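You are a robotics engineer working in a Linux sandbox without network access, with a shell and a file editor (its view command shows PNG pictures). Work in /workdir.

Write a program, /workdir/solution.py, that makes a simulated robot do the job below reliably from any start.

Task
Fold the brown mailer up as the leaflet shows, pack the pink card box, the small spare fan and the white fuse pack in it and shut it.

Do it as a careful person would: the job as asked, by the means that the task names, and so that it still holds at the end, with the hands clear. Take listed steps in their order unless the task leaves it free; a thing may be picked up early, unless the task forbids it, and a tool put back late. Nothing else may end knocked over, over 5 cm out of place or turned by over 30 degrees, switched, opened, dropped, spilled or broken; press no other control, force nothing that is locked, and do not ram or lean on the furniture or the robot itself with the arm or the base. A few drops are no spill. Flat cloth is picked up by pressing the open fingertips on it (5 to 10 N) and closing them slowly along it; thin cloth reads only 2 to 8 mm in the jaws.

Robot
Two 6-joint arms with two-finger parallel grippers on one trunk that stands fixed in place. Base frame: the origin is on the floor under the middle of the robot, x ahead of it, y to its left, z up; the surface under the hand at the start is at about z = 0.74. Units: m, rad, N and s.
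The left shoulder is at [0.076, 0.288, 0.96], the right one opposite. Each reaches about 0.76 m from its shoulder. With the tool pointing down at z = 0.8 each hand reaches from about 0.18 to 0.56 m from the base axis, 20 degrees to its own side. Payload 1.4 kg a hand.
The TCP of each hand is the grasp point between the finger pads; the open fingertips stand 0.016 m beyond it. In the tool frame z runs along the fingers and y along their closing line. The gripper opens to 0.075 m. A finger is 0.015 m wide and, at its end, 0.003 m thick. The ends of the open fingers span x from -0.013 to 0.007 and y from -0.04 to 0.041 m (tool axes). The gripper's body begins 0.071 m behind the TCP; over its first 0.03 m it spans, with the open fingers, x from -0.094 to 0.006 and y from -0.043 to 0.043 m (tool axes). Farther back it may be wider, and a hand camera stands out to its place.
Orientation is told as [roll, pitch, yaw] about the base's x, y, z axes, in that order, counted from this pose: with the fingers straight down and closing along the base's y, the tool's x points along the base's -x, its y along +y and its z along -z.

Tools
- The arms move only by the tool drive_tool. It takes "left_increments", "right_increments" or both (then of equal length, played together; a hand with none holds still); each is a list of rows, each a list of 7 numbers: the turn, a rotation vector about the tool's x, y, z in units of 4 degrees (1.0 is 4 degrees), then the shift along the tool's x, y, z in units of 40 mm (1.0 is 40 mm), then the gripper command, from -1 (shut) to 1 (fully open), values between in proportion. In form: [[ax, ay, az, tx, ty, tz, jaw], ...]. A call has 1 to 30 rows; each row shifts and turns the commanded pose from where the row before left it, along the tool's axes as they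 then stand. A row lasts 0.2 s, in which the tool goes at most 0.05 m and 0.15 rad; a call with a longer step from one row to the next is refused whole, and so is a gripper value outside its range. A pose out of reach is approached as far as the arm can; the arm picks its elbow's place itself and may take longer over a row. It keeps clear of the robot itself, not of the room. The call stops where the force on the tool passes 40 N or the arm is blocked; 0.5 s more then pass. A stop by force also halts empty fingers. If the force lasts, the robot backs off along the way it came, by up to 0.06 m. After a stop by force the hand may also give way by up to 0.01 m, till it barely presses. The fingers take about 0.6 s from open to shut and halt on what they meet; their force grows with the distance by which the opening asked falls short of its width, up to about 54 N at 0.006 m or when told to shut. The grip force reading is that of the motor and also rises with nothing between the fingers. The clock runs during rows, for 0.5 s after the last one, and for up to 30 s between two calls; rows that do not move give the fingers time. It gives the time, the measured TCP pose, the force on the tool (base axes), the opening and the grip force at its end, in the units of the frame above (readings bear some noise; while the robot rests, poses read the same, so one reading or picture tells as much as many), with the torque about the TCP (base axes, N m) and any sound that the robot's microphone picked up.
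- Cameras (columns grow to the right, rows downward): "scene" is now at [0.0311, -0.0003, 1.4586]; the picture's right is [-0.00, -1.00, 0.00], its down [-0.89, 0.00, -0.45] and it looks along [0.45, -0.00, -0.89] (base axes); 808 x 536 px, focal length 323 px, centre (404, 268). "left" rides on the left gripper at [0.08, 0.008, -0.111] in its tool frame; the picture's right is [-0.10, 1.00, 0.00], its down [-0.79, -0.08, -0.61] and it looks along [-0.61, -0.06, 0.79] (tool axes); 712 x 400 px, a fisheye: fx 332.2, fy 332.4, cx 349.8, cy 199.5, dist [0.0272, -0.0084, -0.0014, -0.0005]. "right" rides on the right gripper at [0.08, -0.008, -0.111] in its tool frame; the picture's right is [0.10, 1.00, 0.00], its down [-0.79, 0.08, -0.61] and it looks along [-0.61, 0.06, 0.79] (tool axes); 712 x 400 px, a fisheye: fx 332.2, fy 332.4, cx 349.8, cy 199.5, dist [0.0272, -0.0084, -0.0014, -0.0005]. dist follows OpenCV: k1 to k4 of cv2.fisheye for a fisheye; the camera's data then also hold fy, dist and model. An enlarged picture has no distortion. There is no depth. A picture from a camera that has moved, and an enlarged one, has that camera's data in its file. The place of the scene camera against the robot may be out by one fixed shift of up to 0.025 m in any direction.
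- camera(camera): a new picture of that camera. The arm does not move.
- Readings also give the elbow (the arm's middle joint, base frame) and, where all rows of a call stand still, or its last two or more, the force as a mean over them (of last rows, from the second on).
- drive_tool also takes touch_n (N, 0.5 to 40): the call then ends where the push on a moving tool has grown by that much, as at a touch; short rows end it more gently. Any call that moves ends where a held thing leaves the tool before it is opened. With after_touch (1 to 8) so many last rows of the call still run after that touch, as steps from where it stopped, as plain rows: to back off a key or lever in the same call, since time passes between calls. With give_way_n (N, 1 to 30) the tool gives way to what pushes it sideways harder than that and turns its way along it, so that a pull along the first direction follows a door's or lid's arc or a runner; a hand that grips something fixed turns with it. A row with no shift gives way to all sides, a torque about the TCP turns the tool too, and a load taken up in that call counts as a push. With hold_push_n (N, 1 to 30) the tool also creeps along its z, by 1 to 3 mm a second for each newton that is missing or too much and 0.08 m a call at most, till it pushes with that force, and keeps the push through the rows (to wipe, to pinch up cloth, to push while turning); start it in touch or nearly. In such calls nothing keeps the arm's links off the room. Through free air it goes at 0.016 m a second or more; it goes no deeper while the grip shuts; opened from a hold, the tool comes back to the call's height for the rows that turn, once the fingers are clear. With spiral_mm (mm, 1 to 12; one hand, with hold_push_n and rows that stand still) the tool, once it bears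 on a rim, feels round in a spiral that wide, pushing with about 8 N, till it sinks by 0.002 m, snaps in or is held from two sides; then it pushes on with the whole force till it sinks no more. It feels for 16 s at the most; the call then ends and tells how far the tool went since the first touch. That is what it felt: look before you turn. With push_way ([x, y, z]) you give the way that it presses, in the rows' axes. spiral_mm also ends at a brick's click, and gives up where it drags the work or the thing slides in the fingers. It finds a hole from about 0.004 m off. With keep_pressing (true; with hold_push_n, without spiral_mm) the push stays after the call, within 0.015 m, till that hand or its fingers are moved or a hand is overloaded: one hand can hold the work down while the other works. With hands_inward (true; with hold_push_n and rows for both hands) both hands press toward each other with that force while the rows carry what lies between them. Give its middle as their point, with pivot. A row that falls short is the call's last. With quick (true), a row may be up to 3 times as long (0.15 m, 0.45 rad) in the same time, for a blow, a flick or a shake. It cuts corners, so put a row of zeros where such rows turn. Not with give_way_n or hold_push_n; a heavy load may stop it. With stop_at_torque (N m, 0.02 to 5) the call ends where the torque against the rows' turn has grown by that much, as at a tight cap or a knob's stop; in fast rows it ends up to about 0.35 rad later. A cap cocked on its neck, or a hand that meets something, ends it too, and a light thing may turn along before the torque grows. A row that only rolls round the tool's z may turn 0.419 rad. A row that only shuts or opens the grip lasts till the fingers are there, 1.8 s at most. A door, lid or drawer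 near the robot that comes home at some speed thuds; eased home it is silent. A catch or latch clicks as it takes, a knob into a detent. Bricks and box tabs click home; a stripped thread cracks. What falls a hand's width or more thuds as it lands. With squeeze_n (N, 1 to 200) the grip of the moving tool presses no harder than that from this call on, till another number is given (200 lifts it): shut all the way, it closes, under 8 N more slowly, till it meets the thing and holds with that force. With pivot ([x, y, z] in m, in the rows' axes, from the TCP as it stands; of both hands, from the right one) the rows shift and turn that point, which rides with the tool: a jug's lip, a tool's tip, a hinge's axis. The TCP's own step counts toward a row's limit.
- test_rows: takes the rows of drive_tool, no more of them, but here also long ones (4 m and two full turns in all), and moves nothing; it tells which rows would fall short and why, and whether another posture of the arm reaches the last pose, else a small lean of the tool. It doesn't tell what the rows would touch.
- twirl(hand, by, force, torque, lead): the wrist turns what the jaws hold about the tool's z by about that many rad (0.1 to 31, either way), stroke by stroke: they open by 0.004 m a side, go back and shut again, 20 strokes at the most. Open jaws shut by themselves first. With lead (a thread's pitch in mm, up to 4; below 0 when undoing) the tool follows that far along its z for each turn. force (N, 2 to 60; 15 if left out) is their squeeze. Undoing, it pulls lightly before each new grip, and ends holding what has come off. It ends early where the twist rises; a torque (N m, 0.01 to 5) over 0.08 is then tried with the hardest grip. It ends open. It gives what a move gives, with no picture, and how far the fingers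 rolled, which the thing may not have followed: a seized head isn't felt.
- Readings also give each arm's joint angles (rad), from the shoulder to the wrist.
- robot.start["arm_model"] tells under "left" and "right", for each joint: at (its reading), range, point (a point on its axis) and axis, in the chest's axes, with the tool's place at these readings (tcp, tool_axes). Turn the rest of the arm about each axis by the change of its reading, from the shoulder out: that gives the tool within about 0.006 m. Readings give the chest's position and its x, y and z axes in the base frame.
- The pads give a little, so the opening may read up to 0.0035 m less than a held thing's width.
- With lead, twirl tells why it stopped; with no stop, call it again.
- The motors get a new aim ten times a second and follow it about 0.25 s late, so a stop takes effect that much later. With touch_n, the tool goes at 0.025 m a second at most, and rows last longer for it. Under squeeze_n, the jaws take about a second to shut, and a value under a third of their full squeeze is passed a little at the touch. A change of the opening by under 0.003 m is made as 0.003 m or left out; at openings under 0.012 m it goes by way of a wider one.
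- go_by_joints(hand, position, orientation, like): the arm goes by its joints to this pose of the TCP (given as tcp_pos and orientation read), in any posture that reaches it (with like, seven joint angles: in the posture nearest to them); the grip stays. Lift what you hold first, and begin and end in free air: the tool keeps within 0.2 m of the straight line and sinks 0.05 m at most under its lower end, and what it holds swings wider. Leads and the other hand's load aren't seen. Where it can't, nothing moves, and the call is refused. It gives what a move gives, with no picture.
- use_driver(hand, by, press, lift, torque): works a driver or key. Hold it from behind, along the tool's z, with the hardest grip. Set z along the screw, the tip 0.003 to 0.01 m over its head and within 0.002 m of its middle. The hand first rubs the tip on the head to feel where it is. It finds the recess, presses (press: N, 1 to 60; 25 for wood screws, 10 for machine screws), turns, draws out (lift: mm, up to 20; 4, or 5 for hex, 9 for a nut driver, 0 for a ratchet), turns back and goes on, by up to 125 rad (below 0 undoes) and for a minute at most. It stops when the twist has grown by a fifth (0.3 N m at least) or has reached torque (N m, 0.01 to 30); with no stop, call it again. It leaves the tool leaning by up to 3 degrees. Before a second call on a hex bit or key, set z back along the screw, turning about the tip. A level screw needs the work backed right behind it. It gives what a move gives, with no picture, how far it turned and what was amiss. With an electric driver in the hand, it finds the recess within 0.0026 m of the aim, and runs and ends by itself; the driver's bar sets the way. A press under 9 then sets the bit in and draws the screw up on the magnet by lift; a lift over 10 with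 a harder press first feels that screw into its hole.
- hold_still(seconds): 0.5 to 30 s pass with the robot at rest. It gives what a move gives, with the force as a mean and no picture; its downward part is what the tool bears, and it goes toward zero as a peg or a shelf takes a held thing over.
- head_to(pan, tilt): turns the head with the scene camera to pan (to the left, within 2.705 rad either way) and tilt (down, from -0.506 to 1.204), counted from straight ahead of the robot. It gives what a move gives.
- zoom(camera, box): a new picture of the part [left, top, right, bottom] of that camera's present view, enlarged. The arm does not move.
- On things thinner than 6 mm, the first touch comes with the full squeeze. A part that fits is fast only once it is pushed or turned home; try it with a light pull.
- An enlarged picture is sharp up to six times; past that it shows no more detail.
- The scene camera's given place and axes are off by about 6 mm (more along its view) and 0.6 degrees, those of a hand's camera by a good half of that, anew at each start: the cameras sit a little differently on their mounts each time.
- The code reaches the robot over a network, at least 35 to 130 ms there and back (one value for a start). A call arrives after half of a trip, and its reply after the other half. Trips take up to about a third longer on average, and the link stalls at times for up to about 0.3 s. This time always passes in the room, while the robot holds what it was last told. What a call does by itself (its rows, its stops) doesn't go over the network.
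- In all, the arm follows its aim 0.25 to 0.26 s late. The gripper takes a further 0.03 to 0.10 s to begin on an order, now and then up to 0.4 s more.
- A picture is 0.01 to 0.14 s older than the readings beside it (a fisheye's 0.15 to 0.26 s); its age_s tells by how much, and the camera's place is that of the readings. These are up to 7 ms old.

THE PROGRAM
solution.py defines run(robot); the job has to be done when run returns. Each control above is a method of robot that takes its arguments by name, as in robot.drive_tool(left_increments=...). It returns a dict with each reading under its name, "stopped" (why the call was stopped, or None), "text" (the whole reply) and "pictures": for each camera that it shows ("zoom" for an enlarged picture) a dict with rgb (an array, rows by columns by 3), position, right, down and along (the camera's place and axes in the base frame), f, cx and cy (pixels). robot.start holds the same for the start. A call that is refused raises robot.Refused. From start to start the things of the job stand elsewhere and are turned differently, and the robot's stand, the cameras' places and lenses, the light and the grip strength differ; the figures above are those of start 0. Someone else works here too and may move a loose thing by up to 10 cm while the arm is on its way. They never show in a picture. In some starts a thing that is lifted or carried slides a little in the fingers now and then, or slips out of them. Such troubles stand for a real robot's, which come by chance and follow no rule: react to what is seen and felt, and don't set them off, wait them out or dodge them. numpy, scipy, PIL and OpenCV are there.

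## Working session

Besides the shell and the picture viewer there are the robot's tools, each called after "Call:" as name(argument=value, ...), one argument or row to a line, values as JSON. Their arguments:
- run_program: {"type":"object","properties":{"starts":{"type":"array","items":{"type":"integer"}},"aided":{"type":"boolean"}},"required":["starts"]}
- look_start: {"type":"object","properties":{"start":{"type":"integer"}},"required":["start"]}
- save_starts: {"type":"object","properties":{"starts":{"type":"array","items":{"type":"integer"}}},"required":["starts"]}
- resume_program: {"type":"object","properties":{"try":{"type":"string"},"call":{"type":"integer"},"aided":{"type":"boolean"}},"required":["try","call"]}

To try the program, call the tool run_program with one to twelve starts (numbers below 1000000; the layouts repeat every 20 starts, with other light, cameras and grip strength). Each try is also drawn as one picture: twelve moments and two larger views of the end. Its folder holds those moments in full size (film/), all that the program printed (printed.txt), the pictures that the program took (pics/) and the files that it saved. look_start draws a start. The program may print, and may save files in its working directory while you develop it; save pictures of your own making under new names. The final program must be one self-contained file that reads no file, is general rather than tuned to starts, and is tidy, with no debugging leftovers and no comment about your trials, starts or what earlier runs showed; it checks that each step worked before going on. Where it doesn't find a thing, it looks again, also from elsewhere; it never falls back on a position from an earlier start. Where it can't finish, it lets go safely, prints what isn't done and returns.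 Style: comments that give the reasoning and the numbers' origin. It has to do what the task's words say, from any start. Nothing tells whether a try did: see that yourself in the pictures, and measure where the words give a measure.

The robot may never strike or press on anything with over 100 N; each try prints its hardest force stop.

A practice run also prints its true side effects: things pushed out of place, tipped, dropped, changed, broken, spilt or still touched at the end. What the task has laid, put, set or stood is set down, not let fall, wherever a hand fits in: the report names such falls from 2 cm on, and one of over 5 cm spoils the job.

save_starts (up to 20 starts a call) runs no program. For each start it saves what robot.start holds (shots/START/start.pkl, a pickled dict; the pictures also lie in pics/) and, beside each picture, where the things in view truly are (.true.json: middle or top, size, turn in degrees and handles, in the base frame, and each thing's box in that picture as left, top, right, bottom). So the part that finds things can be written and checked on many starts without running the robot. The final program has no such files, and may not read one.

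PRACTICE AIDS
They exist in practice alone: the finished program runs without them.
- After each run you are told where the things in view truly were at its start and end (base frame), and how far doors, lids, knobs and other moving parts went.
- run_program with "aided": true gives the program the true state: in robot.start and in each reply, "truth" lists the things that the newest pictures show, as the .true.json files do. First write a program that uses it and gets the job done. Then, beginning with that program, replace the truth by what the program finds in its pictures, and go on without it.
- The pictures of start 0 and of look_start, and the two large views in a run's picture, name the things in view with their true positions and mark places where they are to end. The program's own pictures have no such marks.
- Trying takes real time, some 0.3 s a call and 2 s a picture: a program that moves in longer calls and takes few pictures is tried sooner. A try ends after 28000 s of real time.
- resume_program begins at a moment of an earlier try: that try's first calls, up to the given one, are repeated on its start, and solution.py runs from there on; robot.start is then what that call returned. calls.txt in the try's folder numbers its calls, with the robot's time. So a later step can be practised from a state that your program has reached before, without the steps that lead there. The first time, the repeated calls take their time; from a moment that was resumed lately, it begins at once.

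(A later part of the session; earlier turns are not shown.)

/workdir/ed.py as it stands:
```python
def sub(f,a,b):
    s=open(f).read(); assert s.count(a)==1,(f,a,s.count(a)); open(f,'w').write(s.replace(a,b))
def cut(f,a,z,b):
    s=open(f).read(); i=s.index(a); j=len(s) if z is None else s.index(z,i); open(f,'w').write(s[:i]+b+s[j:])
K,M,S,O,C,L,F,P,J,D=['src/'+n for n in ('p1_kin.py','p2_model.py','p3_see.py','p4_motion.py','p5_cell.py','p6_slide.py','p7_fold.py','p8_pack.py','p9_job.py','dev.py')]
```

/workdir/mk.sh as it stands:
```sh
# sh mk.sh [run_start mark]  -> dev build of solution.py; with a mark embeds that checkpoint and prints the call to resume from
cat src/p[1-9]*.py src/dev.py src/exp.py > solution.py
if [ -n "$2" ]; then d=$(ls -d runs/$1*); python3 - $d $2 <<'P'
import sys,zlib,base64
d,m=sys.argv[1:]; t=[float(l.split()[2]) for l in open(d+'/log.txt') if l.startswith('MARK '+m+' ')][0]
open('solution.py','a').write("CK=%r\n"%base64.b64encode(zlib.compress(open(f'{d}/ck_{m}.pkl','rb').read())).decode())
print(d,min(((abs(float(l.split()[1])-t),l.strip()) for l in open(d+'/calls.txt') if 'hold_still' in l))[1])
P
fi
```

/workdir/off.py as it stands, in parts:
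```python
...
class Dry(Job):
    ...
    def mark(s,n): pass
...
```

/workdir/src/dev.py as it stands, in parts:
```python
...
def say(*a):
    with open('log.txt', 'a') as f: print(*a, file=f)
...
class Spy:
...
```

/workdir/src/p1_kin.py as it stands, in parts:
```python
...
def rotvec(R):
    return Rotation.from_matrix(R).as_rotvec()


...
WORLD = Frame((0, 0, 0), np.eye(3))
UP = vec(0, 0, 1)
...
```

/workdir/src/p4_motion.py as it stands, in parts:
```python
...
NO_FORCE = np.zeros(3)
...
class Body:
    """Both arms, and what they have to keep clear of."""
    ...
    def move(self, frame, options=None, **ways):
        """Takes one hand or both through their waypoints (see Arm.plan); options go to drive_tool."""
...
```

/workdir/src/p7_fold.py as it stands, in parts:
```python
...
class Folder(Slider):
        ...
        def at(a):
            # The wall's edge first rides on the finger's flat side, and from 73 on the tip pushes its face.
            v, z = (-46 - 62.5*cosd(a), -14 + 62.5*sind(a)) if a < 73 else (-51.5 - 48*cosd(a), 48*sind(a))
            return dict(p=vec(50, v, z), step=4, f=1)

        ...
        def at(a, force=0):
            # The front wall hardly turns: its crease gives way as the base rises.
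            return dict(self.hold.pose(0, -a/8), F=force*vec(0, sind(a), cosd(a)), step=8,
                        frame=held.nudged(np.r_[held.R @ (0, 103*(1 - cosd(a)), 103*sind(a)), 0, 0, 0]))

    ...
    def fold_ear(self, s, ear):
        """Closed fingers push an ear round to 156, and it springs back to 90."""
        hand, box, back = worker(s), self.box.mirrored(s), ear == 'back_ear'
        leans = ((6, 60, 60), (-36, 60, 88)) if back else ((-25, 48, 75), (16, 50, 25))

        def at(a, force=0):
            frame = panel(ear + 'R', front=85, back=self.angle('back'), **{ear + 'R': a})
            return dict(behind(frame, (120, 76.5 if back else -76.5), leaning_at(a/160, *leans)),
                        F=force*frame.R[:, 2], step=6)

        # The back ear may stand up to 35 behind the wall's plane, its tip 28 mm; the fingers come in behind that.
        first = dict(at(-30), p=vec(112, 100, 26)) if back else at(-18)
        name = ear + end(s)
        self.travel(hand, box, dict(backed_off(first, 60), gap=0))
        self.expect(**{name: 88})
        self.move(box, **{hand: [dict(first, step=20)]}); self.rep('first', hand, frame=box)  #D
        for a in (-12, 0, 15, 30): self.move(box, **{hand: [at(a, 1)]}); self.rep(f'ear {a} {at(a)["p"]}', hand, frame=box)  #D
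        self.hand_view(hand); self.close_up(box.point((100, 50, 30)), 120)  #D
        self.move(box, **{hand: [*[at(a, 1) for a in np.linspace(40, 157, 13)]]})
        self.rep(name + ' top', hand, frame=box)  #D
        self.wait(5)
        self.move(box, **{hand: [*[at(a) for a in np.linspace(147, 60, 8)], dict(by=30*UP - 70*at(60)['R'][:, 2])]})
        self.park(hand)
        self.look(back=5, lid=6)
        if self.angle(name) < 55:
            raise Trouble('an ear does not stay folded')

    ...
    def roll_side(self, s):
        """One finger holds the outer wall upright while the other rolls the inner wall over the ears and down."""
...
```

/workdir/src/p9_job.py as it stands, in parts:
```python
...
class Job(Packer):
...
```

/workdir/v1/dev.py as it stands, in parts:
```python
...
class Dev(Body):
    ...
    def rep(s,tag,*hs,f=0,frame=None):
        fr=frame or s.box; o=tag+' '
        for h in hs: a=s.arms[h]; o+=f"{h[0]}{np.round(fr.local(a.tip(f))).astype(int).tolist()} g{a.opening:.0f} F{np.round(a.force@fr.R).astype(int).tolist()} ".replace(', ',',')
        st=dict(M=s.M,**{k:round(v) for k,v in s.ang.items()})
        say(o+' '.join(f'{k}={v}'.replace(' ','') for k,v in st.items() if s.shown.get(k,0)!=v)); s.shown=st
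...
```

```bash
cd /workdir && cat src/p2_model.py src/p6_slide.py
```

```text
# ------------------------------------------------------------------------------------------ shapes

class Plate:
    """A convex polygon with a thickness: a panel of the mailer, a thing to pack, a piece of furniture."""

    def __init__(self, polygon, thickness, spacing=4.0):
        xy = cv2.convexHull(np.array(polygon, 'f4'))[:, 0].astype(float)
        n, h, d = len(xy), thickness/2, np.roll(xy, -1, 0) - xy
        self.corners = np.vstack([np.c_[xy, np.full(n, w)] for w in (-h, h)])
        outward = np.c_[d[:, 1], -d[:, 0], np.zeros(n)]/np.linalg.norm(d, axis=1)[:, None]
        self.normals, self.offsets = np.vstack([outward, UP, -UP]), np.r_[(outward[:, :2]*xy).sum(1), h, h]
        edges = [(k + i, k + (i + 1) % n) for k in (0, n) for i in range(n)] + [(i, n + i) for i in range(n)]
        points, ways = [], []
        for a, b in self.corners[edges]:
            length = np.linalg.norm(b - a)
            count = int((length - 1)/spacing)
            points += [a + (b - a)*(k + 0.5)/count for k in range(count)]
            ways += [(b - a)/length]*count
        self.points, self.ways = np.array(points), np.array(ways)

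    def distance(self, frame, points):
        """From each point to the plate; a little too small off its corners."""
        return (frame.local(points) @ self.normals.T - self.offsets).max(1)

    def hit(self, frame, eye, points):
        """Whether the ray from the eye through each point meets the plate."""
        eye = frame.local(eye)
        slope = (frame.local(points) - eye) @ self.normals.T
        t = (self.offsets - self.normals @ eye)/np.where(abs(slope) < 1e-9, 1e-9, slope)
        return np.where(slope < 0, t, 0).max(1) < np.where(slope >= 0, t, np.inf).min(1)


def rectangle(length, width):
    return np.array([(-1, -1), (1, -1), (1, 1), (-1, 1)])*(length/2, width/2)


def prism(polygon, bottom, top):
    return Plate(polygon, top - bottom, 300), Frame((top + bottom)/2*UP, np.eye(3))


def block(x, y, z):
    return prism(list(itertools.product(x, y)), *z)


STAND = block((-200, 162), (-750, 750), (0, 890))  # the cabinet that carries the arms
CARD = 2.8


def mailer_panels():
    """Each panel's parent, a point on its crease, the crease's axis and its shape, as measured on the flat blank."""
    def both(half):
        return half + [(-u, v) for u, v in half]

    panels = {}

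    def add(name, parent, point, outline):
        axis = np.cross((*np.sign(point), 0), UP)
        panels[name] = (parent, vec(*point, 0), axis, Plate(outline, CARD))

    add('base', None, (0, 0), both([(88.2, -51.5), (88.2, 51.5)]))
    add('front', 'base', (0, -51.5), both([(86, -51.5), (86, -115)]))
    add('back', 'base', (0, 51.5), both([(86, 51.5), (86, 114.4)]))
    add('lid', 'back', (0, 114.4), both([(78, 114.4), (78, 214.1)]))
    add('tuck', 'lid', (0, 214.1), both([(73, 214.1)] + [(53 + 20*cosd(a), 250.5 + 20*sind(a))
                                                         for a in np.linspace(0, 90, 5)]))
    ear = [(85, 54.8), (129.7, 55.2), (133.2, 59), (133.2, 97), (109.5, 111.3), (85, 113)]
    wing = [(77, 117.5), (89, 119.3), (99.5, 124), (116, 139), (131.7, 160.5), (131.7, 190), (77, 208)]
    for end, s in (('R', 1), ('L', -1)):
        for name, parent, outline in (
                ('front_ear', 'front', [(u, -v) for u, v in ear]), ('back_ear', 'back', ear), ('wing', 'lid', wing),
                ('outer', 'base', [(88.2, -53.3), (151.3, -53.3), (151.3, 53.3), (88.2, 53.3)]),
                ('top', 'outer' + end, [(151.3, -51), (158.1, -51), (158.1, 51), (151.3, 51)]),
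                ('inner', 'top' + end, [(158.1, -49), (220.3, -46.3), (220.3, 46.3), (158.1, 49)])):
            add(name + end, parent, (s*outline[0][0], 0), [(s*u, v) for u, v in outline])
    return panels


PANELS = mailer_panels()


def panel_frames(angles):
    """For each panel, what takes a point of the flat blank (u, v, w off its mid-plane) to its folded place."""
    frames = {'base': Frame(CARD/2*UP, np.eye(3))}
    for name, (parent, point, axis, _) in list(PANELS.items())[1:]:
        R = turn(axis*rad(angles.get(name, 0)))
        frames[name] = frames[parent].times(Frame(point - R @ point, R))
    return frames


def panel(name, **angles):
    return panel_frames(angles)[name]


def mailer_solids(state):
    """state holds x, y, yaw and the angle of every crease that is not flat."""
    box = on_table(state['x'], state['y'], state['yaw'])
    return [(PANELS[name][3], box.times(frame)) for name, frame in panel_frames(state).items()]


class Item:
    """A thing to pack. The jaws span it along its x or y ('spans', as bearings of the camera's side).

    Its place in the tray is at 'u', with the hand's camera toward 'bearing' and one of the 'leans';
    with these the fingers and the camera clear the walls, the lid and the things already packed.
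    """
    HEIGHT = 16

    def __init__(self, name, colour, size, spans, u, bearing, leans):
        self.name, self.colour, self.size, self.spans = name, colour, size, spans
        self.u, self.bearing, self.leans = u, bearing, leans
        self.plate = Plate(rectangle(*size), self.HEIGHT, 2.0)
        self.radius = np.hypot(*size)/2
        self.pose, self.floor = None, 0  # x, y and yaw while they are known, and its height over the table

    def width(self, span):
        return self.size[int(abs(wrap(span, 180)) < 45)]

    def solid(self, pose=None):
        x, y, yaw = self.pose if pose is None else pose
        return self.plate, Frame((x, y, TABLE + self.floor + self.HEIGHT/2), rz(yaw))


def things_to_pack():
    return [Item('pink card box', 'pink', (70, 45), (0, 180), 9, -90, (27,)),
            Item('small spare fan', 'black', (50, 50), (0, 90, 180, 270), -45, 180, (-15, 0, 10)),
            Item('white fuse pack', 'white', (55, 32), (90, 270), 54, 0, (-15, 0, 10))]


def finger_points():
    """One finger in tool axes: a straight edge on the camera's side, a slanted one opposite."""
    profile = np.array([(-64, -94, 20), (-58, -94, 20), (-48, -73, 20), (-30, -54, 14),
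                        (-11, -34, 8), (3, -19, 5.5), (16, -6, 3)]).T
    points = []
    for z in (16, 8, -1, -12, -25, -40, -52, -64):
        slanted, thick = (np.interp(z, profile[0], row) for row in profile[1:])
        points += [(x, y, z, 0) for x in np.linspace(slanted, 6.5, int(2 + (6.5 - slanted)/16)) for y in (0, thick)]
    return np.array(points)


FINGER = finger_points()


def arm_spheres(hand, q, gap):
    """Spheres (x, y, z, radius) round the fingers, palm, motor, camera, wrist and forearm."""
    p, R, P, A = chain(hand, q)
    s, finger = SIDE[hand], FINGER + (0, max(gap, 0)/2, 0, 0)
    tool = np.vstack([finger, finger*(1, -1, 1, 1),
                      [(x, y, -76, 14) for x in range(-80, 0, 18) for y in (-30, -10, 10, 30)],
                      [(-44, 0, z, 31) for z in (-105, -130, -155)],
                      [(x, s*(x + 20)/13, -118, r) for x, r in ((5, 8), (20, 8), (35, 8), (50, 8), (62, 8), (84, 20))]])
    tool[:, :3] = tool[:, :3] @ R.T + p
    forearm = turn(A[1]*rad(13.8)) @ (P[3] - P[2])/252
    return np.vstack([tool, (*(P[4] + 55*s*A[4]), 42), (*P[4], 36), (*(0.6*P[3] + 0.4*P[4] + 40*s*A[4]), 36),
                      (*P[3], 45), [(*(P[3] - forearm*d), 42) for d in range(30, 241, 35)]])


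def clearance(spheres, solids=(), other=None):
    gaps = [(plate.distance(frame, spheres[:, :3]) - spheres[:, 3]).min() for plate, frame in solids]
    if other is not None:
        apart = np.linalg.norm(spheres[:, None, :3] - other[:, :3], axis=2)
        gaps.append((apart - spheres[:, 3:] - other[:, 3]).min())
    return min(gaps)


# -------------------------------------------------------------------------- sliding the flat blank
# Flat card cannot be pinched off the table, and a finger pressed on it slips before it does. So a
# closed fingertip of each hand stands on the table against its outline and pushes it.

CENTROID = vec(0, 60, 0)  # the flat blank's centre of area
GYRATION = 130  # the mean distance of its area from there, which weighs turning against sliding


def pushing_places():
    """Points of the outline with the ways in which a finger there can push: two in a nook, one on an edge."""
    half = [((133.2, 53.3), (-1, 0), (0, -1)), ((133.2, -53.3), (-1, 0), (0, 1)),
            ((101, 119), (-0.52, -0.86), (-0.67, 0.74)), ((73, 209.3), (-0.31, -0.95), (-1, 0)),
            ((220.3, 28), (-1, 0)), ((220.3, -28), (-1, 0)), ((195, 47.4), (0, -1)), ((195, -47.4), (0, 1)),
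            ((60, -115), (0, 1)), ((35, 270.5), (0, -1)), ((131.7, 175), (-1, 0))]
    return [(np.array(point)*(s, 1), np.array(ways)*(s, 1)) for s in (1, -1) for point, *ways in half]


def centroid(pose):
    return on_table(*pose).point(CENTROID)[:2]


def blank_pose(centre, yaw):
    return vec(*(centre - (rz(yaw) @ CENTROID)[:2]), yaw)


def can_push(places, poses):
    """Whether pushes at these places, without friction, can make up what the table sets against this move."""
    pushes = np.array([(*way, np.cross(vec(*point, 0) - CENTROID, (*way, 0))[2]/GYRATION)
                       for point, ways in places for way in ways]).T
    for a, b in zip(poses, poses[1:]):
        need = vec(*(centroid(b) - centroid(a)) @ rz(a[2])[:2, :2], rad(b[2] - a[2])*GYRATION)
        need /= np.linalg.norm(need)
        forces, left_over = nnls(pushes, need)
        if left_over > 0.08 or forces.sum() > 4:
            return False
    return True


def tip_edges():
    """Points along the edges of the closed fingers' last 13 mm, in tool axes."""
    end = np.array([(6.5, 3, 16), (6.5, -3, 16), (-6, -3, 16), (-6, 3, 16)])
    above = np.array([(6.5, 5.5, 3), (6.5, -5.5, 3), (-19, -5.5, 3), (-19, 5.5, 3)])
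    return np.vstack([*np.linspace(end, np.roll(end, 1, 0), 80), *np.linspace(end, above, 80)])


TIP_EDGES = tip_edges()


def overhang(R, ways):
    """How far the fingers lean out over the card's top edge in the worst of these ways, for each mm of height."""
    points = TIP_EDGES @ R.T
    heights, ahead = points[:, 2] - points[:, 2].min(), points @ ways.T
    return (ahead[heights < CARD].max(0) - ahead[heights < CARD/2].max(0)).max()/(CARD/2)


def headings(tips):
    steps = np.diff(tips, axis=0)
    return steps/(np.linalg.norm(steps, axis=1)[:, None] + 1)


class Slider(Cell):
    PRESSURE = 2.2  # N on the table; with much less, the joints' friction may keep a tip off it

    def finger_path(self, hand, place, poses, solids):
        """How a fingertip can stay at this place of the blank through these poses, or None.

        Gives its points, its orientation and the arm's spheres along the way.
        """
        arm, (point, ways) = self.arms[hand], place
        # The closed tips are about 12 by 6 mm. They come down 5 mm clear of the card.
        away = vec(*np.linalg.lstsq(ways, -np.ones(len(ways)), rcond=None)[0], 0)
        tips = np.array([on_table(*pose).point(vec(*point, 0) + away*clear)
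                         for pose, clear in zip([poses[0], *poses], [11] + [6]*len(poses))])
        if tips[:, 0].min() < self.table.edge + 10 or np.linalg.norm(tips - shoulder(hand), axis=1).max() > 690:
            return None
        pushes = np.array([rz(pose[2]) @ (*way, 0) for pose in (poses[0], poses[-1]) for way in ways])
        inward, ends, choices = rz(bearing_of(shoulder(hand) - tips.mean(0))), tips[[0, -1]], []
        for lean, aside, roll in itertools.product((-10, 0, 7, 14, 22, 30), (0, 8, -8), range(-105, 106, 21)):
            R = inward @ ry(lean) @ rx(aside) @ leaning(0, 0, roll)
            # A face that hangs far over the card rides up on it.
            over = overhang(R, pushes)
            if over < 0.65 and all(arm.reach(tip, R) > 0.08 for tip in ends):
                # The table's friction, about as large as the pressure, must not pull the tip down into it:
                # then a small error in height would make the finger either jam or lose touch.
                give = min(UP @ arm.compliance(tip, R) @ (UP - way) for tip, way in zip(tips[1:], headings(tips)[1:]))
                if give > 1.6:
                    choices.append((min(give, 3) - 5*max(over, 0.25), R, over, give))
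        for _, R, over, give in sorted(choices, key=lambda choice: -choice[0])[:4]:
            spheres = [arm.spheres((tip - 16*R[:, 2], R, 0)) for tip in tips]
            if all(arm.reach(tip, R) > 0.04 for tip in (*tips, *ends + 36*UP)) \
                    and min(min(clearance(s, solids), clearance(s, [STAND]) - 12) for s in spheres) > 12:
                return tips + (6.3*abs(R[2, 0]) + 3*abs(R[2, 1]))*UP, R, spheres, over, give
        return None

    def next_stroke(self, goal, rng, failed):
        """Of many moves of the blank, the one that leaves least to do and that the two fingers can make."""
        now = flat_pose(self.box)
        turned, shifted = wrap(goal[2] - now[2]), centroid(goal) - centroid(now)
        moves = [(shifted*share + side, np.clip(turned, -most, most))
                 for share in (1, 0.6, 0.3, 0) for most in (60, 45, 30, 18, 0)
                 for side in (np.zeros(2), *rng.normal(0, min(45, 0.6*abs(turned) + 5), (3, 2)))]
        outline = edge_points(mailer_solids(dict(x=0, y=0, yaw=0)))[::3] - TABLE*UP
        solids = [item.solid() for item in self.items if item.pose is not None] + self.table.solids()[2:]

        def to_do(move):
            return np.hypot(np.linalg.norm(shifted - move[0]), rad(turned - move[1])*1.5*GYRATION)

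        def room(pose):
            return clearance(np.c_[on_table(*pose).point(outline), np.zeros(len(outline))], solids)

        # Nooks guide the blank better than edges do, and the more so the farther apart they lie.
        places = pushing_places()
        pairs = [(i, k) for i, k in itertools.permutations(range(len(places)), 2)
                 if len(places[i][1]) + len(places[k][1]) > 2 and not {('left', i), ('right', k)} & failed]
        pairs.sort(key=lambda pair: -100*sum(len(places[i][1]) for i in pair)
                   - np.linalg.norm(places[pair[0]][0] - places[pair[1]][0]))
        for shift, spin in sorted(moves, key=to_do):
            length = np.linalg.norm(shift) + 200*rad(abs(spin))
            poses = [blank_pose(centroid(now) + shift*k, now[2] + spin*k)
                     for k in np.linspace(0, 1, int(length/45) + 3)]
            if length < 3 or min(map(room, poses[1:])) < min(12, room(now) - 1) \
                    or centroid(poses[-1])[0] < self.table.edge + 80:
                continue
            path = functools.cache(lambda hand, i: self.finger_path(hand, places[i], poses, solids))
            for i, k in pairs:
                crossed = any((rz(pose[2]) @ (*places[i][0] - places[k][0], 0))[1] < -30 for pose in poses)
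                if not crossed and can_push((places[i], places[k]), poses) and path('left', i) and path('right', k) \
                        and min(clearance(a, other=b) for a, b in zip(path('left', i)[2], path('right', k)[2])) > 25:
                    say('   stroke', now, '->', poses[-1], places[i][0], places[k][0], np.round(path('left', i)[3:] + path('right', k)[3:], 2).tolist())  #D
                    return {'left': (*path('left', i)[:2], i), 'right': (*path('right', k)[:2], k)}, poses
        raise Trouble('there is no way to slide the blank')

    def stroke(self, paths, poses):
        """Pushes the blank from pose to pose for as long as it follows; gives the hands that lost it."""
        offsets, down = {hand: np.zeros(3) for hand in paths}, -self.PRESSURE*UP
        self.move(WORLD, **{hand: [dict(p=tips[0] + 6*UP, n=3), dict(p=tips[0], F=down, n=3)]
                            for hand, tips in paths.items()})
        heights = {hand: self.arms[hand].tip()[2] for hand in paths}
        for k, pose in enumerate(poses):
            rows = int(max(np.linalg.norm(tips[k + 1] - tips[k]) for tips in paths.values())/6) + 2
            ways = {}
            for hand, tips in paths.items():
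                # Each stretch makes up for the lag of the last.
                lag = tips[k] - self.arms[hand].tip()
                say(f'      {hand[0]} lag', lag, 'along', round(lag @ headings(tips)[max(k - 1, 0)], 1), 'off', offsets[hand])  #D
                offsets[hand] = (offsets[hand] + 0.6*vec(*lag[:2], 2*min(lag[2] - 0.5, 0))).clip(-15, 15)
                ways[hand] = [dict(F=down + self.PRESSURE*headings(tips)[k], n=2),
                              dict(p=tips[k + 1] + offsets[hand], n=rows)]
            self.move(WORLD, **ways)
            if k:
                self.expect(on_table(*pose))
                self.look()
                if self.distance_to(pose) > 25:
                    break
        say('      end lags', *[tips[k + 1] - self.arms[hand].tip() for hand, tips in paths.items()], 'off by', round(self.distance_to(pose)), k + 1, len(poses))  #D
        riding = [hand for hand in paths if self.arms[hand].tip()[2] > heights[hand] + 1.8]
        # The lead is taken back before the fingers rise, or they would spring forward.
        self.move(WORLD, **{hand: [dict(p=self.arms[hand].tip(), F=down, n=3), dict(by=4*UP, F=NO_FORCE, n=2),
                                   dict(by=26*UP, n=3)] for hand in paths})
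        return riding or list(paths) if self.distance_to(pose) > 25 else []

    def slide_blank(self, goal, is_there):
        rng, failed = np.random.default_rng(len(self.troubles)), set()
        for _ in range(14):
            self.park()
            self.look()
            self.rep('slid')  #D
            if is_there():
                return
            fingers, poses = self.next_stroke(goal, rng, failed)
            for hand, (tips, R, _) in fingers.items():
                self.travel(hand, WORLD, dict(p=tips[0] + 30*UP, R=R, gap=0))
            self.look()
            if self.distance_to(poses[0]) < 4:
                lost = self.stroke({hand: finger[0] for hand, finger in fingers.items()}, poses)
                # A place where a finger has failed is not tried again till the blank lies otherwise.
                failed = failed if self.distance_to(poses[0]) < 50 else set()
                failed |= {(hand, fingers[hand][2]) for hand in lost}
        raise Trouble('the blank could not be slid to the edge of the table')
```

```bash
cd /workdir && ls runs | tail -8 && grep -v -e '   search' -e '   fit' -e ' lag \[' runs/066_start12*/log.txt | cut -c1-330 | head -40
```

```text
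063_start12
063_start15
063_start17
063_start2
063_start5
064_start12
065_start12
066_start12
== 6 fold the left side
   seen #2 wrong0 n199 x=460(+0.4~0.1) y=44(+0.4~0.1) yaw=-100(-1.1~0.0)
  drive 912.8 {'right': 30} None l [ 34.1 -20.3  32.3] [ -9.6 -12.5   0.8] r [-5.4 -1.3  1.8] [0.5 1.5 1. ] | right joints allow a turn about the tool's z of: [1.571, -2.618]
  drive 915.4 {'right': 10} None l [ 34.1 -20.3  32.3] [ -9.6 -12.5   0.8] r [-5.  -2.4  1.2] [-0.1  1.2  1. ] | right joints allow a turn about the tool's z of: [1.222, -0.698]
   seen #3 wrong10 n83 x=460(+1.4~0.2) y=45(-0.2~0.2) yaw=-100(-1.1~0.1)
  drive 919.5 {'right': 13} {'squeeze_n': 200} l [ 34.1 -20.3  32.3] [ -9.6 -12.5   0.8] r [-5.1 -2.4  2.6] [-1.4  0.7 -0.1] | right joints allow a turn about the tool's z of: [1.222, -0.698]
920 pinched wall r[86,-4,29] g8.5 F[-3,3,-2] x=459 y=45 yaw=-99 front=88 beL=-18 back=88 lid=-19 innerR=98 topR=83 beR=90 feR=89 outerR=90
  drive 922.3 {'left': 10} {'squeeze_n': 200} l [17.8 -6.9 29.3] [-5.7 -8.3  1.4] r [2.1 2.  7.3] [ 0.3 -1.4 -0.4] | left joints allow a turn about the tool's z of: [0.698, -3.491]
  drive 923.9 {'left': 5} None l [16.6 -8.7 23.7] [ -7.8 -10.6   1.1] r [2.1 1.9 7.1] [ 0.3 -1.4 -0.4] | left joints allow a turn about the tool's z of: [0.524, -3.491]
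  drive 930.6 {'left': 30} None l [ 14.1  -2.9 -14. ] [ -9.3 -13.4  -0.8] r [1.7 1.5 6.5] [ 0.1 -1.1 -0.3] | left joints allow a turn about the tool's z of: [1.571, -2.793]
  drive 931.4 {'left': 1} None l [ 13.7  -2.1 -15.1] [ -8.9 -13.4  -0.6] r [1.6 1.5 6.4] [ 0.1 -1.1 -0.3] | left joints allow a turn about the tool's z of: [1.571, -2.793]
  drive 935.0 {'right': 15} None l [ 13.9  -2.1 -15.2] [ -8.9 -13.4  -0.4] r [0.5 0.5 6.2] [-0.6 -1.  -0.1] | right joints allow a turn about the tool's z of: [1.92, -2.269]
935 carried r[85,0,29] g8.5 F[0,-1,-2] y=-59 yaw=-81
   held [455.7 -61.  -80.6]
   seen #4 wrong51 n193 x=460(-0.0~0.1) y=-60(-1.2~0.1) yaw=-81(-0.2~0.1) back=89(+0.7~0.6) lid=-19(-0.4~1.3)
  drive 937.3 {'right': 6} None l [ 13.7  -2.2 -15.3] [ -8.9 -13.4  -0.4] r [48.2 17.1 39.4] [  6.1 -18.2  -0.9] | right joints allow a turn about the tool's z of: [1.92, -2.269]
  drive 944.4 {'left': 30} None l [11.  -4.8 33.1] [ -8.1 -11.5   0.5] r [47.8 17.7 39. ] [  6.1 -18.2  -0.8] | left joints allow a turn about the tool's z of: [1.745, -2.443]
  drive 947.9 {'left': 15} None l [ 25.9 -10.1  54.6] [ -8.  -12.6   0.7] r [47.8 17.7 39. ] [  6.1 -18.2  -0.8] | left joints allow a turn about the tool's z of: [1.92, -2.269]
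  drive 949.1 {'left': 3} None l [ 30.  -13.3  63.5] [ -9.9 -13.2  -0.2] r [47.8 17.7 39. ] [  6.1 -18.2  -0.8] | left joints allow a turn about the tool's z of: [2.094, -2.094]
```

```bash
cd /workdir && cat > src/exp.py <<'E'
STOP = True
_d = Body.drive
def drive(s, paths, options=None):
    r = _d(s, paths, options)
    say('  drive', NOW['t'], {h: len(p) for h, p in paths.items()}, options, *[f"{h[0]} {a.measured[0]-a.sent[0]} {100*rotvec(a.measured[1]@a.sent[1].T)} F{a.force} g{a.opening:.1f}" for h, a in s.arms.items() if h in paths], '|', ' / '.join(l[:150] for l in r['text'].split('\n') if not re.match(r'(left|right)[_ ]|time|chest|head', l))[:260])
    return r
Body.drive = drive
def run(robot):
    job = Job(Spy(robot)); job.resume()
    say('still'); job.move(WORLD, left=[dict(n=3)])
    say('squeeze'); job.move(WORLD, dict(squeeze_n=200), left=[dict(n=3)])
    say('still'); job.move(WORLD, left=[dict(n=3)])
    say('right squeeze'); job.move(WORLD, dict(squeeze_n=200), right=[dict(gap=-5, n=3)])
    say('still'); job.move(WORLD, left=[dict(n=3)])
    say('unload'); job.move(WORLD, left=[dict(F=NO_FORCE)])
    say('load'); job.move(WORLD, left=[dict(F=-12*UP)])
    say('unload+open'); job.move(WORLD, left=[dict(F=NO_FORCE), dict(gap=45, n=5)])
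    say('up'); job.move(WORLD, left=[dict(by=60*UP)])
E
sh mk.sh 063_start12 s6
```

```text
runs/063_start12 336 905.6 s hold_still
```

Call:
resume_program(
  try="063_start12",
  call=336,
  aided=true,
)

```text
start 12: the program ran to its end; ended at 919 s after 10 calls; force stops 0; side effects: none; picture: runs/067_start12/film.png
truly, at the start (base frame, m): brown mailer middle [0.495, -0.156, 0.741], turned 31.0 degrees; pink card box middle [0.505, -0.424, 0.748], turned 88.0 degrees; brown mailer inside top [0.493, -0.153, 0.743], turned 31.0 degrees; small spare fan middle [0.351, 0.165, 0.748], turned -77.0 degrees; white fuse pack middle [0.404, -0.495, 0.748], turned 62.0 degrees; brown mailer left lid wing middle [0.324, -0.068, 0.741], turned to 0.0 degrees (shut 90.0, open 0.0); brown mailer tuck flap middle [0.369, 0.051, 0.741], turned to -0.0 degrees (shut 90.0, open 0.0); brown mailer lid middle [0.41, -0.016, 0.741], turned to -0.0 degrees (shut 90.0, open 0.0); brown mailer left back ear middle [0.361, -0.142, 0.741], turned to 0.0 degrees (shut 90.0, open 0.0); brown mailer back wall middle [0.452, -0.085, 0.741], turned to -0.0 degrees (shut 90.0, open 0.0); brown mailer left inner wall middle [0.334, -0.254, 0.741], turned to -0.0 degrees (shut 90.0, open 0.0); brown mailer left wall top middle [0.363, -0.237, 0.741], turned to -0.0 degrees (shut 90.0, open 0.0); brown mailer left front ear middle [0.445, -0.282, 0.741], turned to -0.0 degrees (shut 90.0, open 0.0); brown mailer right lid wing middle [0.495, 0.036, 0.741], turned to 0.0 degrees (shut 90.0, open 0.0); brown mailer left outer wall middle [0.392, -0.218, 0.741], turned to -0.0 degrees (shut 90.0, open 0.0); brown mailer right back ear middle [0.545, -0.031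, 0.741], turned to 0.0 degrees (shut 90.0, open 0.0)
truly, at the end (base frame, m): brown mailer middle [0.489, 0.023, 0.741], turned -100.0 degrees; pink card box middle [0.505, -0.424, 0.748], turned 88.0 degrees; brown mailer inside top [0.493, 0.022, 0.743], turned -100.0 degrees; small spare fan middle [0.404, 0.354, 0.748], turned -90.0 degrees; white fuse pack middle [0.404, -0.495, 0.748], turned 62.0 degrees; brown mailer left front ear middle [0.457, 0.138, 0.772], turned to -0.2 degrees (shut 90.0, open 0.0); brown mailer front wall middle [0.438, 0.032, 0.773], turned to 88.1 degrees (shut 90.0, open 0.0); brown mailer left lid wing middle [0.576, 0.109, 0.851], turned to 0.1 degrees (shut 90.0, open 0.0); brown mailer lid middle [0.559, 0.01, 0.851], turned to -20.3 degrees (shut 90.0, open 0.0); brown mailer left outer wall middle [0.511, 0.141, 0.742], turned to 0.1 degrees (shut 90.0, open 0.0); brown mailer left back ear middle [0.566, 0.117, 0.771], turned to -17.6 degrees (shut 90.0, open 0.0); brown mailer back wall middle [0.54, 0.013, 0.773], turned to 89.1 degrees (shut 90.0, open 0.0); brown mailer left wall top middle [0.517, 0.175, 0.742], turned to 0.6 degrees (shut 90.0, open 0.0); brown mailer tuck flap middle [0.586, 0.005, 0.923], turned to 0.0 degrees (shut 90.0, open 0.0); brown mailer right wall top middle [0.474, -0.061, 0.805], turned to 81.8 degrees (shut 90.0, open 0.0); brown mailer right inner wall middle [0.475, -0.057, 0.775], turned to 97.4 degrees (shut 90.0, open 0.0)
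truly, parts that move: brown mailer left lid wing turns from 90 (shut) to 0 (open) degrees: 0 at the start, 0 to 0.1 on the way, 0.1 at the end; brown mailer tuck flap turns from 90 (shut) to 0 (open) degrees: -0 at the start, -0 to -0 on the way, 0 at the end; brown mailer lid turns from 90 (shut) to 0 (open) degrees: -0 at the start, -20.3 to -0 on the way, -20.3 at the end; brown mailer left back ear turns from 90 (shut) to 0 (open) degrees: 0 at the start, -17.6 to 0 on the way, -17.6 at the end; brown mailer back wall turns from 90 (shut) to 0 (open) degrees: -0 at the start, -0 to 89.1 on the way, 89.1 at the end; brown mailer left inner wall turns from 90 (shut) to 0 (open) degrees: -0 at the start, -0 to 1.2 on the way, 0.7 at the end; brown mailer left wall top turns from 90 (shut) to 0 (open) degrees: -0 at the start, -0 to 1.1 on the way, 0.6 at the end; brown mailer left front ear turns from 90 (shut) to 0 (open) degrees: -0 at the start, -0.2 to -0 on the way, -0.2 at the end
```

```bash
cd /workdir && cut -c1-230 runs/067_start12*/log.txt
```

```text
still
  drive 906.8 {'left': 3} None l [ 34.1 -20.3  32.3] [ -9.6 -12.5   0.8] F[ 0.8 -0.   0.1] g2.3 | 
squeeze
  drive 908.0 {'left': 3} {'squeeze_n': 200} l [ 34.1 -20.3  32.3] [ -9.6 -12.5   0.8] F[-0.2  0.2 -0.9] g2.3 | 
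still
  drive 909.2 {'left': 3} None l [ 34.1 -20.3  32.3] [ -9.6 -12.5   0.8] F[ 0.6  0.7 -1.3] g2.3 | 
right squeeze
  drive 910.5 {'right': 3} {'squeeze_n': 200} r [ 2.5 -2.4 -0. ] [-0.8  0.7 -0.1] F[-1.3 -0.2 -0.2] g0.0 | 
still
  drive 911.7 {'left': 3} None l [ 34.1 -20.3  32.3] [ -9.6 -12.5   0.8] F[-0.3 -0.1 -0.6] g2.3 | 
unload
  drive 913.3 {'left': 5} None l [ 20.1 -10.1  26. ] [-6.6 -8.1  1.3] F[-2.2  0.5  1.3] g2.3 | 
load
  drive 914.8 {'left': 5} None l [ 35.8 -21.3  35.2] [ -9.9 -13.4   0.7] F[ 0.8  0.1 -0.7] g2.3 | 
unload+open
  drive 917.8 {'left': 10} None l [ 22.1 -12.1  29.9] [ -7.2 -10.1   0.8] F[-1.8  0.8  0.9] g45.3 | 
up
  drive 919.0 {'left': 3} None l [16.  -8.8 25.9] [ -7.8 -10.6   0.9] F[-0.1  0.7  2.6] g45.3 | 
```

```bash
cd /workdir && grep -v -e '   search' -e '   fit' -e ' lag \[' runs/063_start12*/log.txt | cut -c1-220 | sed -n '/== 4/,/== 6/p' | grep -v 'sweep' | head -70; sed -n 270,338p runs/063_start12/calls.txt | cut -c1-100 | paste - - | head -40
```

```text
== 4 fold the back wall
648 carried l[-57,-51,30] g2.3 F[-1,3,-2] y=24 z=2 yaw=-131 tilt=1 back=26 front=89
   held [ 392.5   24.1 -130.9]
   seen #80 wrong0 n279 x=392(+1.6~0.2) y=23(-0.9~0.1) yaw=-131(+0.1~0.1) back=22(-3.4~0.9) lid=5(+4.6~1.4)
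   seen #81 wrong0 n261 x=387(+0.6~0.2) y=26(-0.9~0.2) yaw=-131(+0.0~0.1) back=25(-0.8~1.0) lid=3(+2.6~1.5)
664 pinched lid r[63,165,58] g2.3 F[1,-3,0] x=386 y=27 z=0 front=69
707 held r[64,-21,90] g2.3 F[-5,0,-11] lid=-52 beL=-44 beR=-44 outerR=0
   seen #82 wrong0 n248 x=388(+0.9~0.1) y=28(-0.3~0.1) yaw=-131(+0.0~0.1) front=84(-4.5~9.9) back=89(+1.0~0.4) lid=-20(-2.0~0.6) beR=-22(+0.6~0.6) beL=-24(-1.4~0.5)
MARK s5 730.2
== 5 fold the right side
734 carried l[-58,-51,30] g2.3 F[0,3,-1] x=461 y=41 z=2 yaw=-100 lid=-19 beL=-20 back=83 beR=-23 front=89
   held [ 462.9   38.2 -100.2]
   seen #83 wrong0 n242 x=463(+2.1~0.1) y=40(-1.3~0.2) yaw=-100(-0.1~0.1) back=85(+1.6~0.7) lid=-24(-5.2~1.9)
756 back_earR top r[56,33,27] g0.0 F[-2,1,0] back=72 beR=145
   seen #84 wrong48 n239 x=462(+0.8~0.1) y=40(-0.7~0.1) yaw=-100(+0.1~0.0) beR=84(-0.8~0.7) back=74(+1.4~0.5) lid=-22(-2.9~2.0)
793 front_earR top r[57,-38,27] g0.0 F[-2,2,0] beR=85 feR=155
   seen #85 wrong0 n241 x=462(+0.8~0.1) y=40(-1.6~0.1) yaw=-100(+0.1~0.0) feR=88(-2.8~10.0) back=73(+1.0~0.5) lid=-21(-1.5~1.7)
MARK earsR 812.6
   seen #86 wrong0 n231 x=461(+0.6~0.1) y=44(-0.2~0.1) yaw=-100(-0.8~0.0) outerR=36(-29.5~0.2) back=73(+0.0~0.5) lid=-19(-0.1~1.7)
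847 flap y=44 beL=-18 feR=91 outerR=66
MARK flapR 848.5
862 nudged r[122,56,117] g0.0 F[0,-6,1] x=459 z=5 tilt=5 back=91 wingR=7 front=93 outerR=32
870 side up z=1 tilt=0 back=87 wingR=0 beR=89 front=88 outerR=88 topR=5 innerR=4
875 roll 90 outerR=90 topR=79 innerR=10
878 roll 160 topR=99 innerR=57
   NOTE stopped in row 2 (right hand): the held thing left the tool; the commanded pose is now the measured one
886 squeeze 14 r[86,-2,8] g9.0 F[1,0,2] topR=69 innerR=111
888 drag 14 r[87,-7,4] g9.0 F[0,1,-13] feR=90 topR=72 innerR=108
889 drag 18 r[87,-7,2] g9.2 F[0,1,-17] topR=77 innerR=104
   NOTE heard: click
890 drag 22 r[89,-9,0] g9.2 F[1,0,-21] topR=82 innerR=99
   seen #87 wrong0 n195 x=460(+0.4~0.1) y=44(+0.3~0.1) yaw=-100(-1.0~0.1) outerR=88(-1.7~0.2) topR=82(+0.2~9.8) innerR=99(+1.5~10.0) back=88(-0.1~0.5) lid=-19(-0.0~1.1)
MARK s6 905.6
== 6 fold the left side
270 678.0 s drive_tool	271 679.1 s drive_tool
272 680.1 s drive_tool	273 681.1 s drive_tool
274 706.6 s hold_still	275 709.7 s drive_tool
276 714.2 s hold_still	277 715.6 s drive_tool
278 717.6 s drive_tool	279 719.2 s drive_tool
280 725.9 s drive_tool	281 726.6 s drive_tool
282 728.4 s drive_tool	283 728.4 s zoom
284 730.2 s hold_still	285 734.4 s drive_tool
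286 734.4 s zoom	287 736.6 s drive_tool
288 743.4 s drive_tool	289 746.8 s drive_tool
290 753.4 s drive_tool	291 755.6 s drive_tool
292 761.1 s hold_still	293 765.7 s drive_tool
294 772.4 s drive_tool	295 774.0 s drive_tool
296 774.0 s zoom	297 781.3 s drive_tool
298 784.3 s drive_tool	299 791.0 s drive_tool
300 792.9 s drive_tool	301 798.5 s hold_still
302 803.4 s drive_tool	303 810.1 s drive_tool
304 811.1 s drive_tool	305 811.1 s zoom
306 812.6 s hold_still	307 819.4 s drive_tool
308 821.6 s drive_tool	309 823.3 s drive_tool
310 825.1 s drive_tool	311 828.1 s drive_tool
312 834.8 s drive_tool	313 839.3 s drive_tool
314 846.1 s drive_tool	315 846.9 s drive_tool
316 847.0 s zoom	317 848.5 s hold_still
318 855.2 s drive_tool	319 858.8 s drive_tool
320 862.0 s drive_tool	321 864.8 s drive_tool
322 870.2 s drive_tool	323 874.9 s drive_tool
324 878.3 s drive_tool	325 880.5 s drive_tool
326 882.4 s drive_tool	327 883.7 s drive_tool
328 885.9 s drive_tool	329 887.8 s drive_tool
330 888.9 s drive_tool	331 890.1 s drive_tool
332 894.5 s drive_tool	333 901.3 s drive_tool
334 903.8 s drive_tool	335 903.9 s zoom
336 905.6 s hold_still	337 905.6 s zoom
338 912.6 s drive_tool	
```

```bash
cd /workdir && grep -H 'stopped in' runs/0[3-6]*/log.txt | cut -c1-220 | tail -30; grep -n -B6 -A12 'stopped in' runs/050*/log.txt | cut -c1-200 | head -60
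```

```text
runs/033_start7/log.txt:   NOTE stopped in row 8 (right hand): the held thing left the tool; the commanded pose is now the measured one
runs/034_start7/log.txt:   NOTE stopped in row 8 (right hand): the held thing left the tool; the commanded pose is now the measured one
runs/035_start7/log.txt:   NOTE stopped in row 9 (right hand): the held thing left the tool; the commanded pose is now the measured one
runs/040_start7/log.txt:   NOTE stopped in row 3 (right hand): the held thing left the tool; the commanded pose is now the measured one
runs/040_start7/log.txt:   NOTE stopped in row 3 (right hand): the held thing left the tool; the commanded pose is now the measured one
runs/040_start7/log.txt:   NOTE stopped in row 2 (right hand): the held thing left the tool; the commanded pose is now the measured one
runs/044_start7/log.txt:   NOTE stops so far: 1 stopped in row 4 (left hand): the arm was blocked; the commanded pose is now the measured one
runs/047_start7/log.txt:   NOTE stopped in row 2 (left hand): the held thing left the tool; the commanded pose is now the measured one
runs/060_start12/log.txt:   NOTE stopped in row 10 (left hand): the arm was blocked (forearm on something outside); the commanded pose is now the measured one
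runs/062_start0/log.txt:   NOTE stopped in row 3 (right hand): the arm was blocked; the commanded pose is now the measured one
runs/062_start0/log.txt:743 TROUBLE stopped in row 3 (right hand): the arm was blocked l[-58,-52,27] g2.2 F[0,0,0] r[87,2,13] g8.7 F[1,-1,-1] innerR=106 topR=74
runs/062_start1/log.txt:   NOTE stopped in row 8 (right hand): the held thing left the tool; the commanded pose is now the measured one
runs/062_start2/log.txt:   NOTE stopped in row 3 (right hand): the arm was blocked; the commanded pose is now the measured one
runs/062_start2/log.txt:870 TROUBLE stopped in row 3 (right hand): the arm was blocked l[-55,-51,27] g2.1 F[0,1,-2] r[86,3,26] g8.5 F[0,0,-1] topR=62
runs/063_start12/log.txt:   NOTE stopped in row 2 (right hand): the held thing left the tool; the commanded pose is now the measured one
runs/063_start15/log.txt:   NOTE stopped in row 28 (right hand): the force on the tool passed its limit at 40 N (the readings are from after the stop) (hand on the other arm); the commanded pos
runs/063_start15/log.txt:1872 TROUBLE stopped in row 28 (right hand): the force on the tool passed its limit at 40 N (the readings are from after the stop) (hand on the other arm) l[-53,-53,28] g2.2 F[1,0,-2] r[91,-7,94]grep: runs/050*/log.txt: No such file or directory
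```

```bash
cd /workdir && ls -d runs/04[7-9]* runs/05[0-2]* && cat > e_.py <<'E'
from ed import *
cut(F,"        self.move(box, **{hand: [dict(first, step=20)]}); self.rep('first'", "        self.rep(name + ' top'", "        self.move(box, **{hand: [dict(first, step=20), *[at(a, 1) for a in np.linspace(-12, 157, 18)]]})\n")
E
python3 e_.py; cat > src/exp.py <<'E'
STOP = True; LAST = 6
_d = Body.drive
def drive(s, paths, options=None):
    r = _d(s, paths, options)
    say('  drive', NOW['t'], {h: len(p) for h, p in paths.items()}, options, *[f"{h[0]} {np.round(a.measured[0]-a.sent[0])} F{np.round(a.force)}" for h, a in s.arms.items()])
    return r
Body.drive = drive
def run(robot):
    job = Job(Spy(robot)); job.resume()
    job.roll_side(1)
    job.mark('rolled')
E
sh mk.sh 063_start12 flapR
```

```text
runs/047_start7
runs/048_start7
runs/049_start7
runs/050_start7
runs/051_start7
runs/052_start7
runs/063_start12 317 848.5 s hold_still
```

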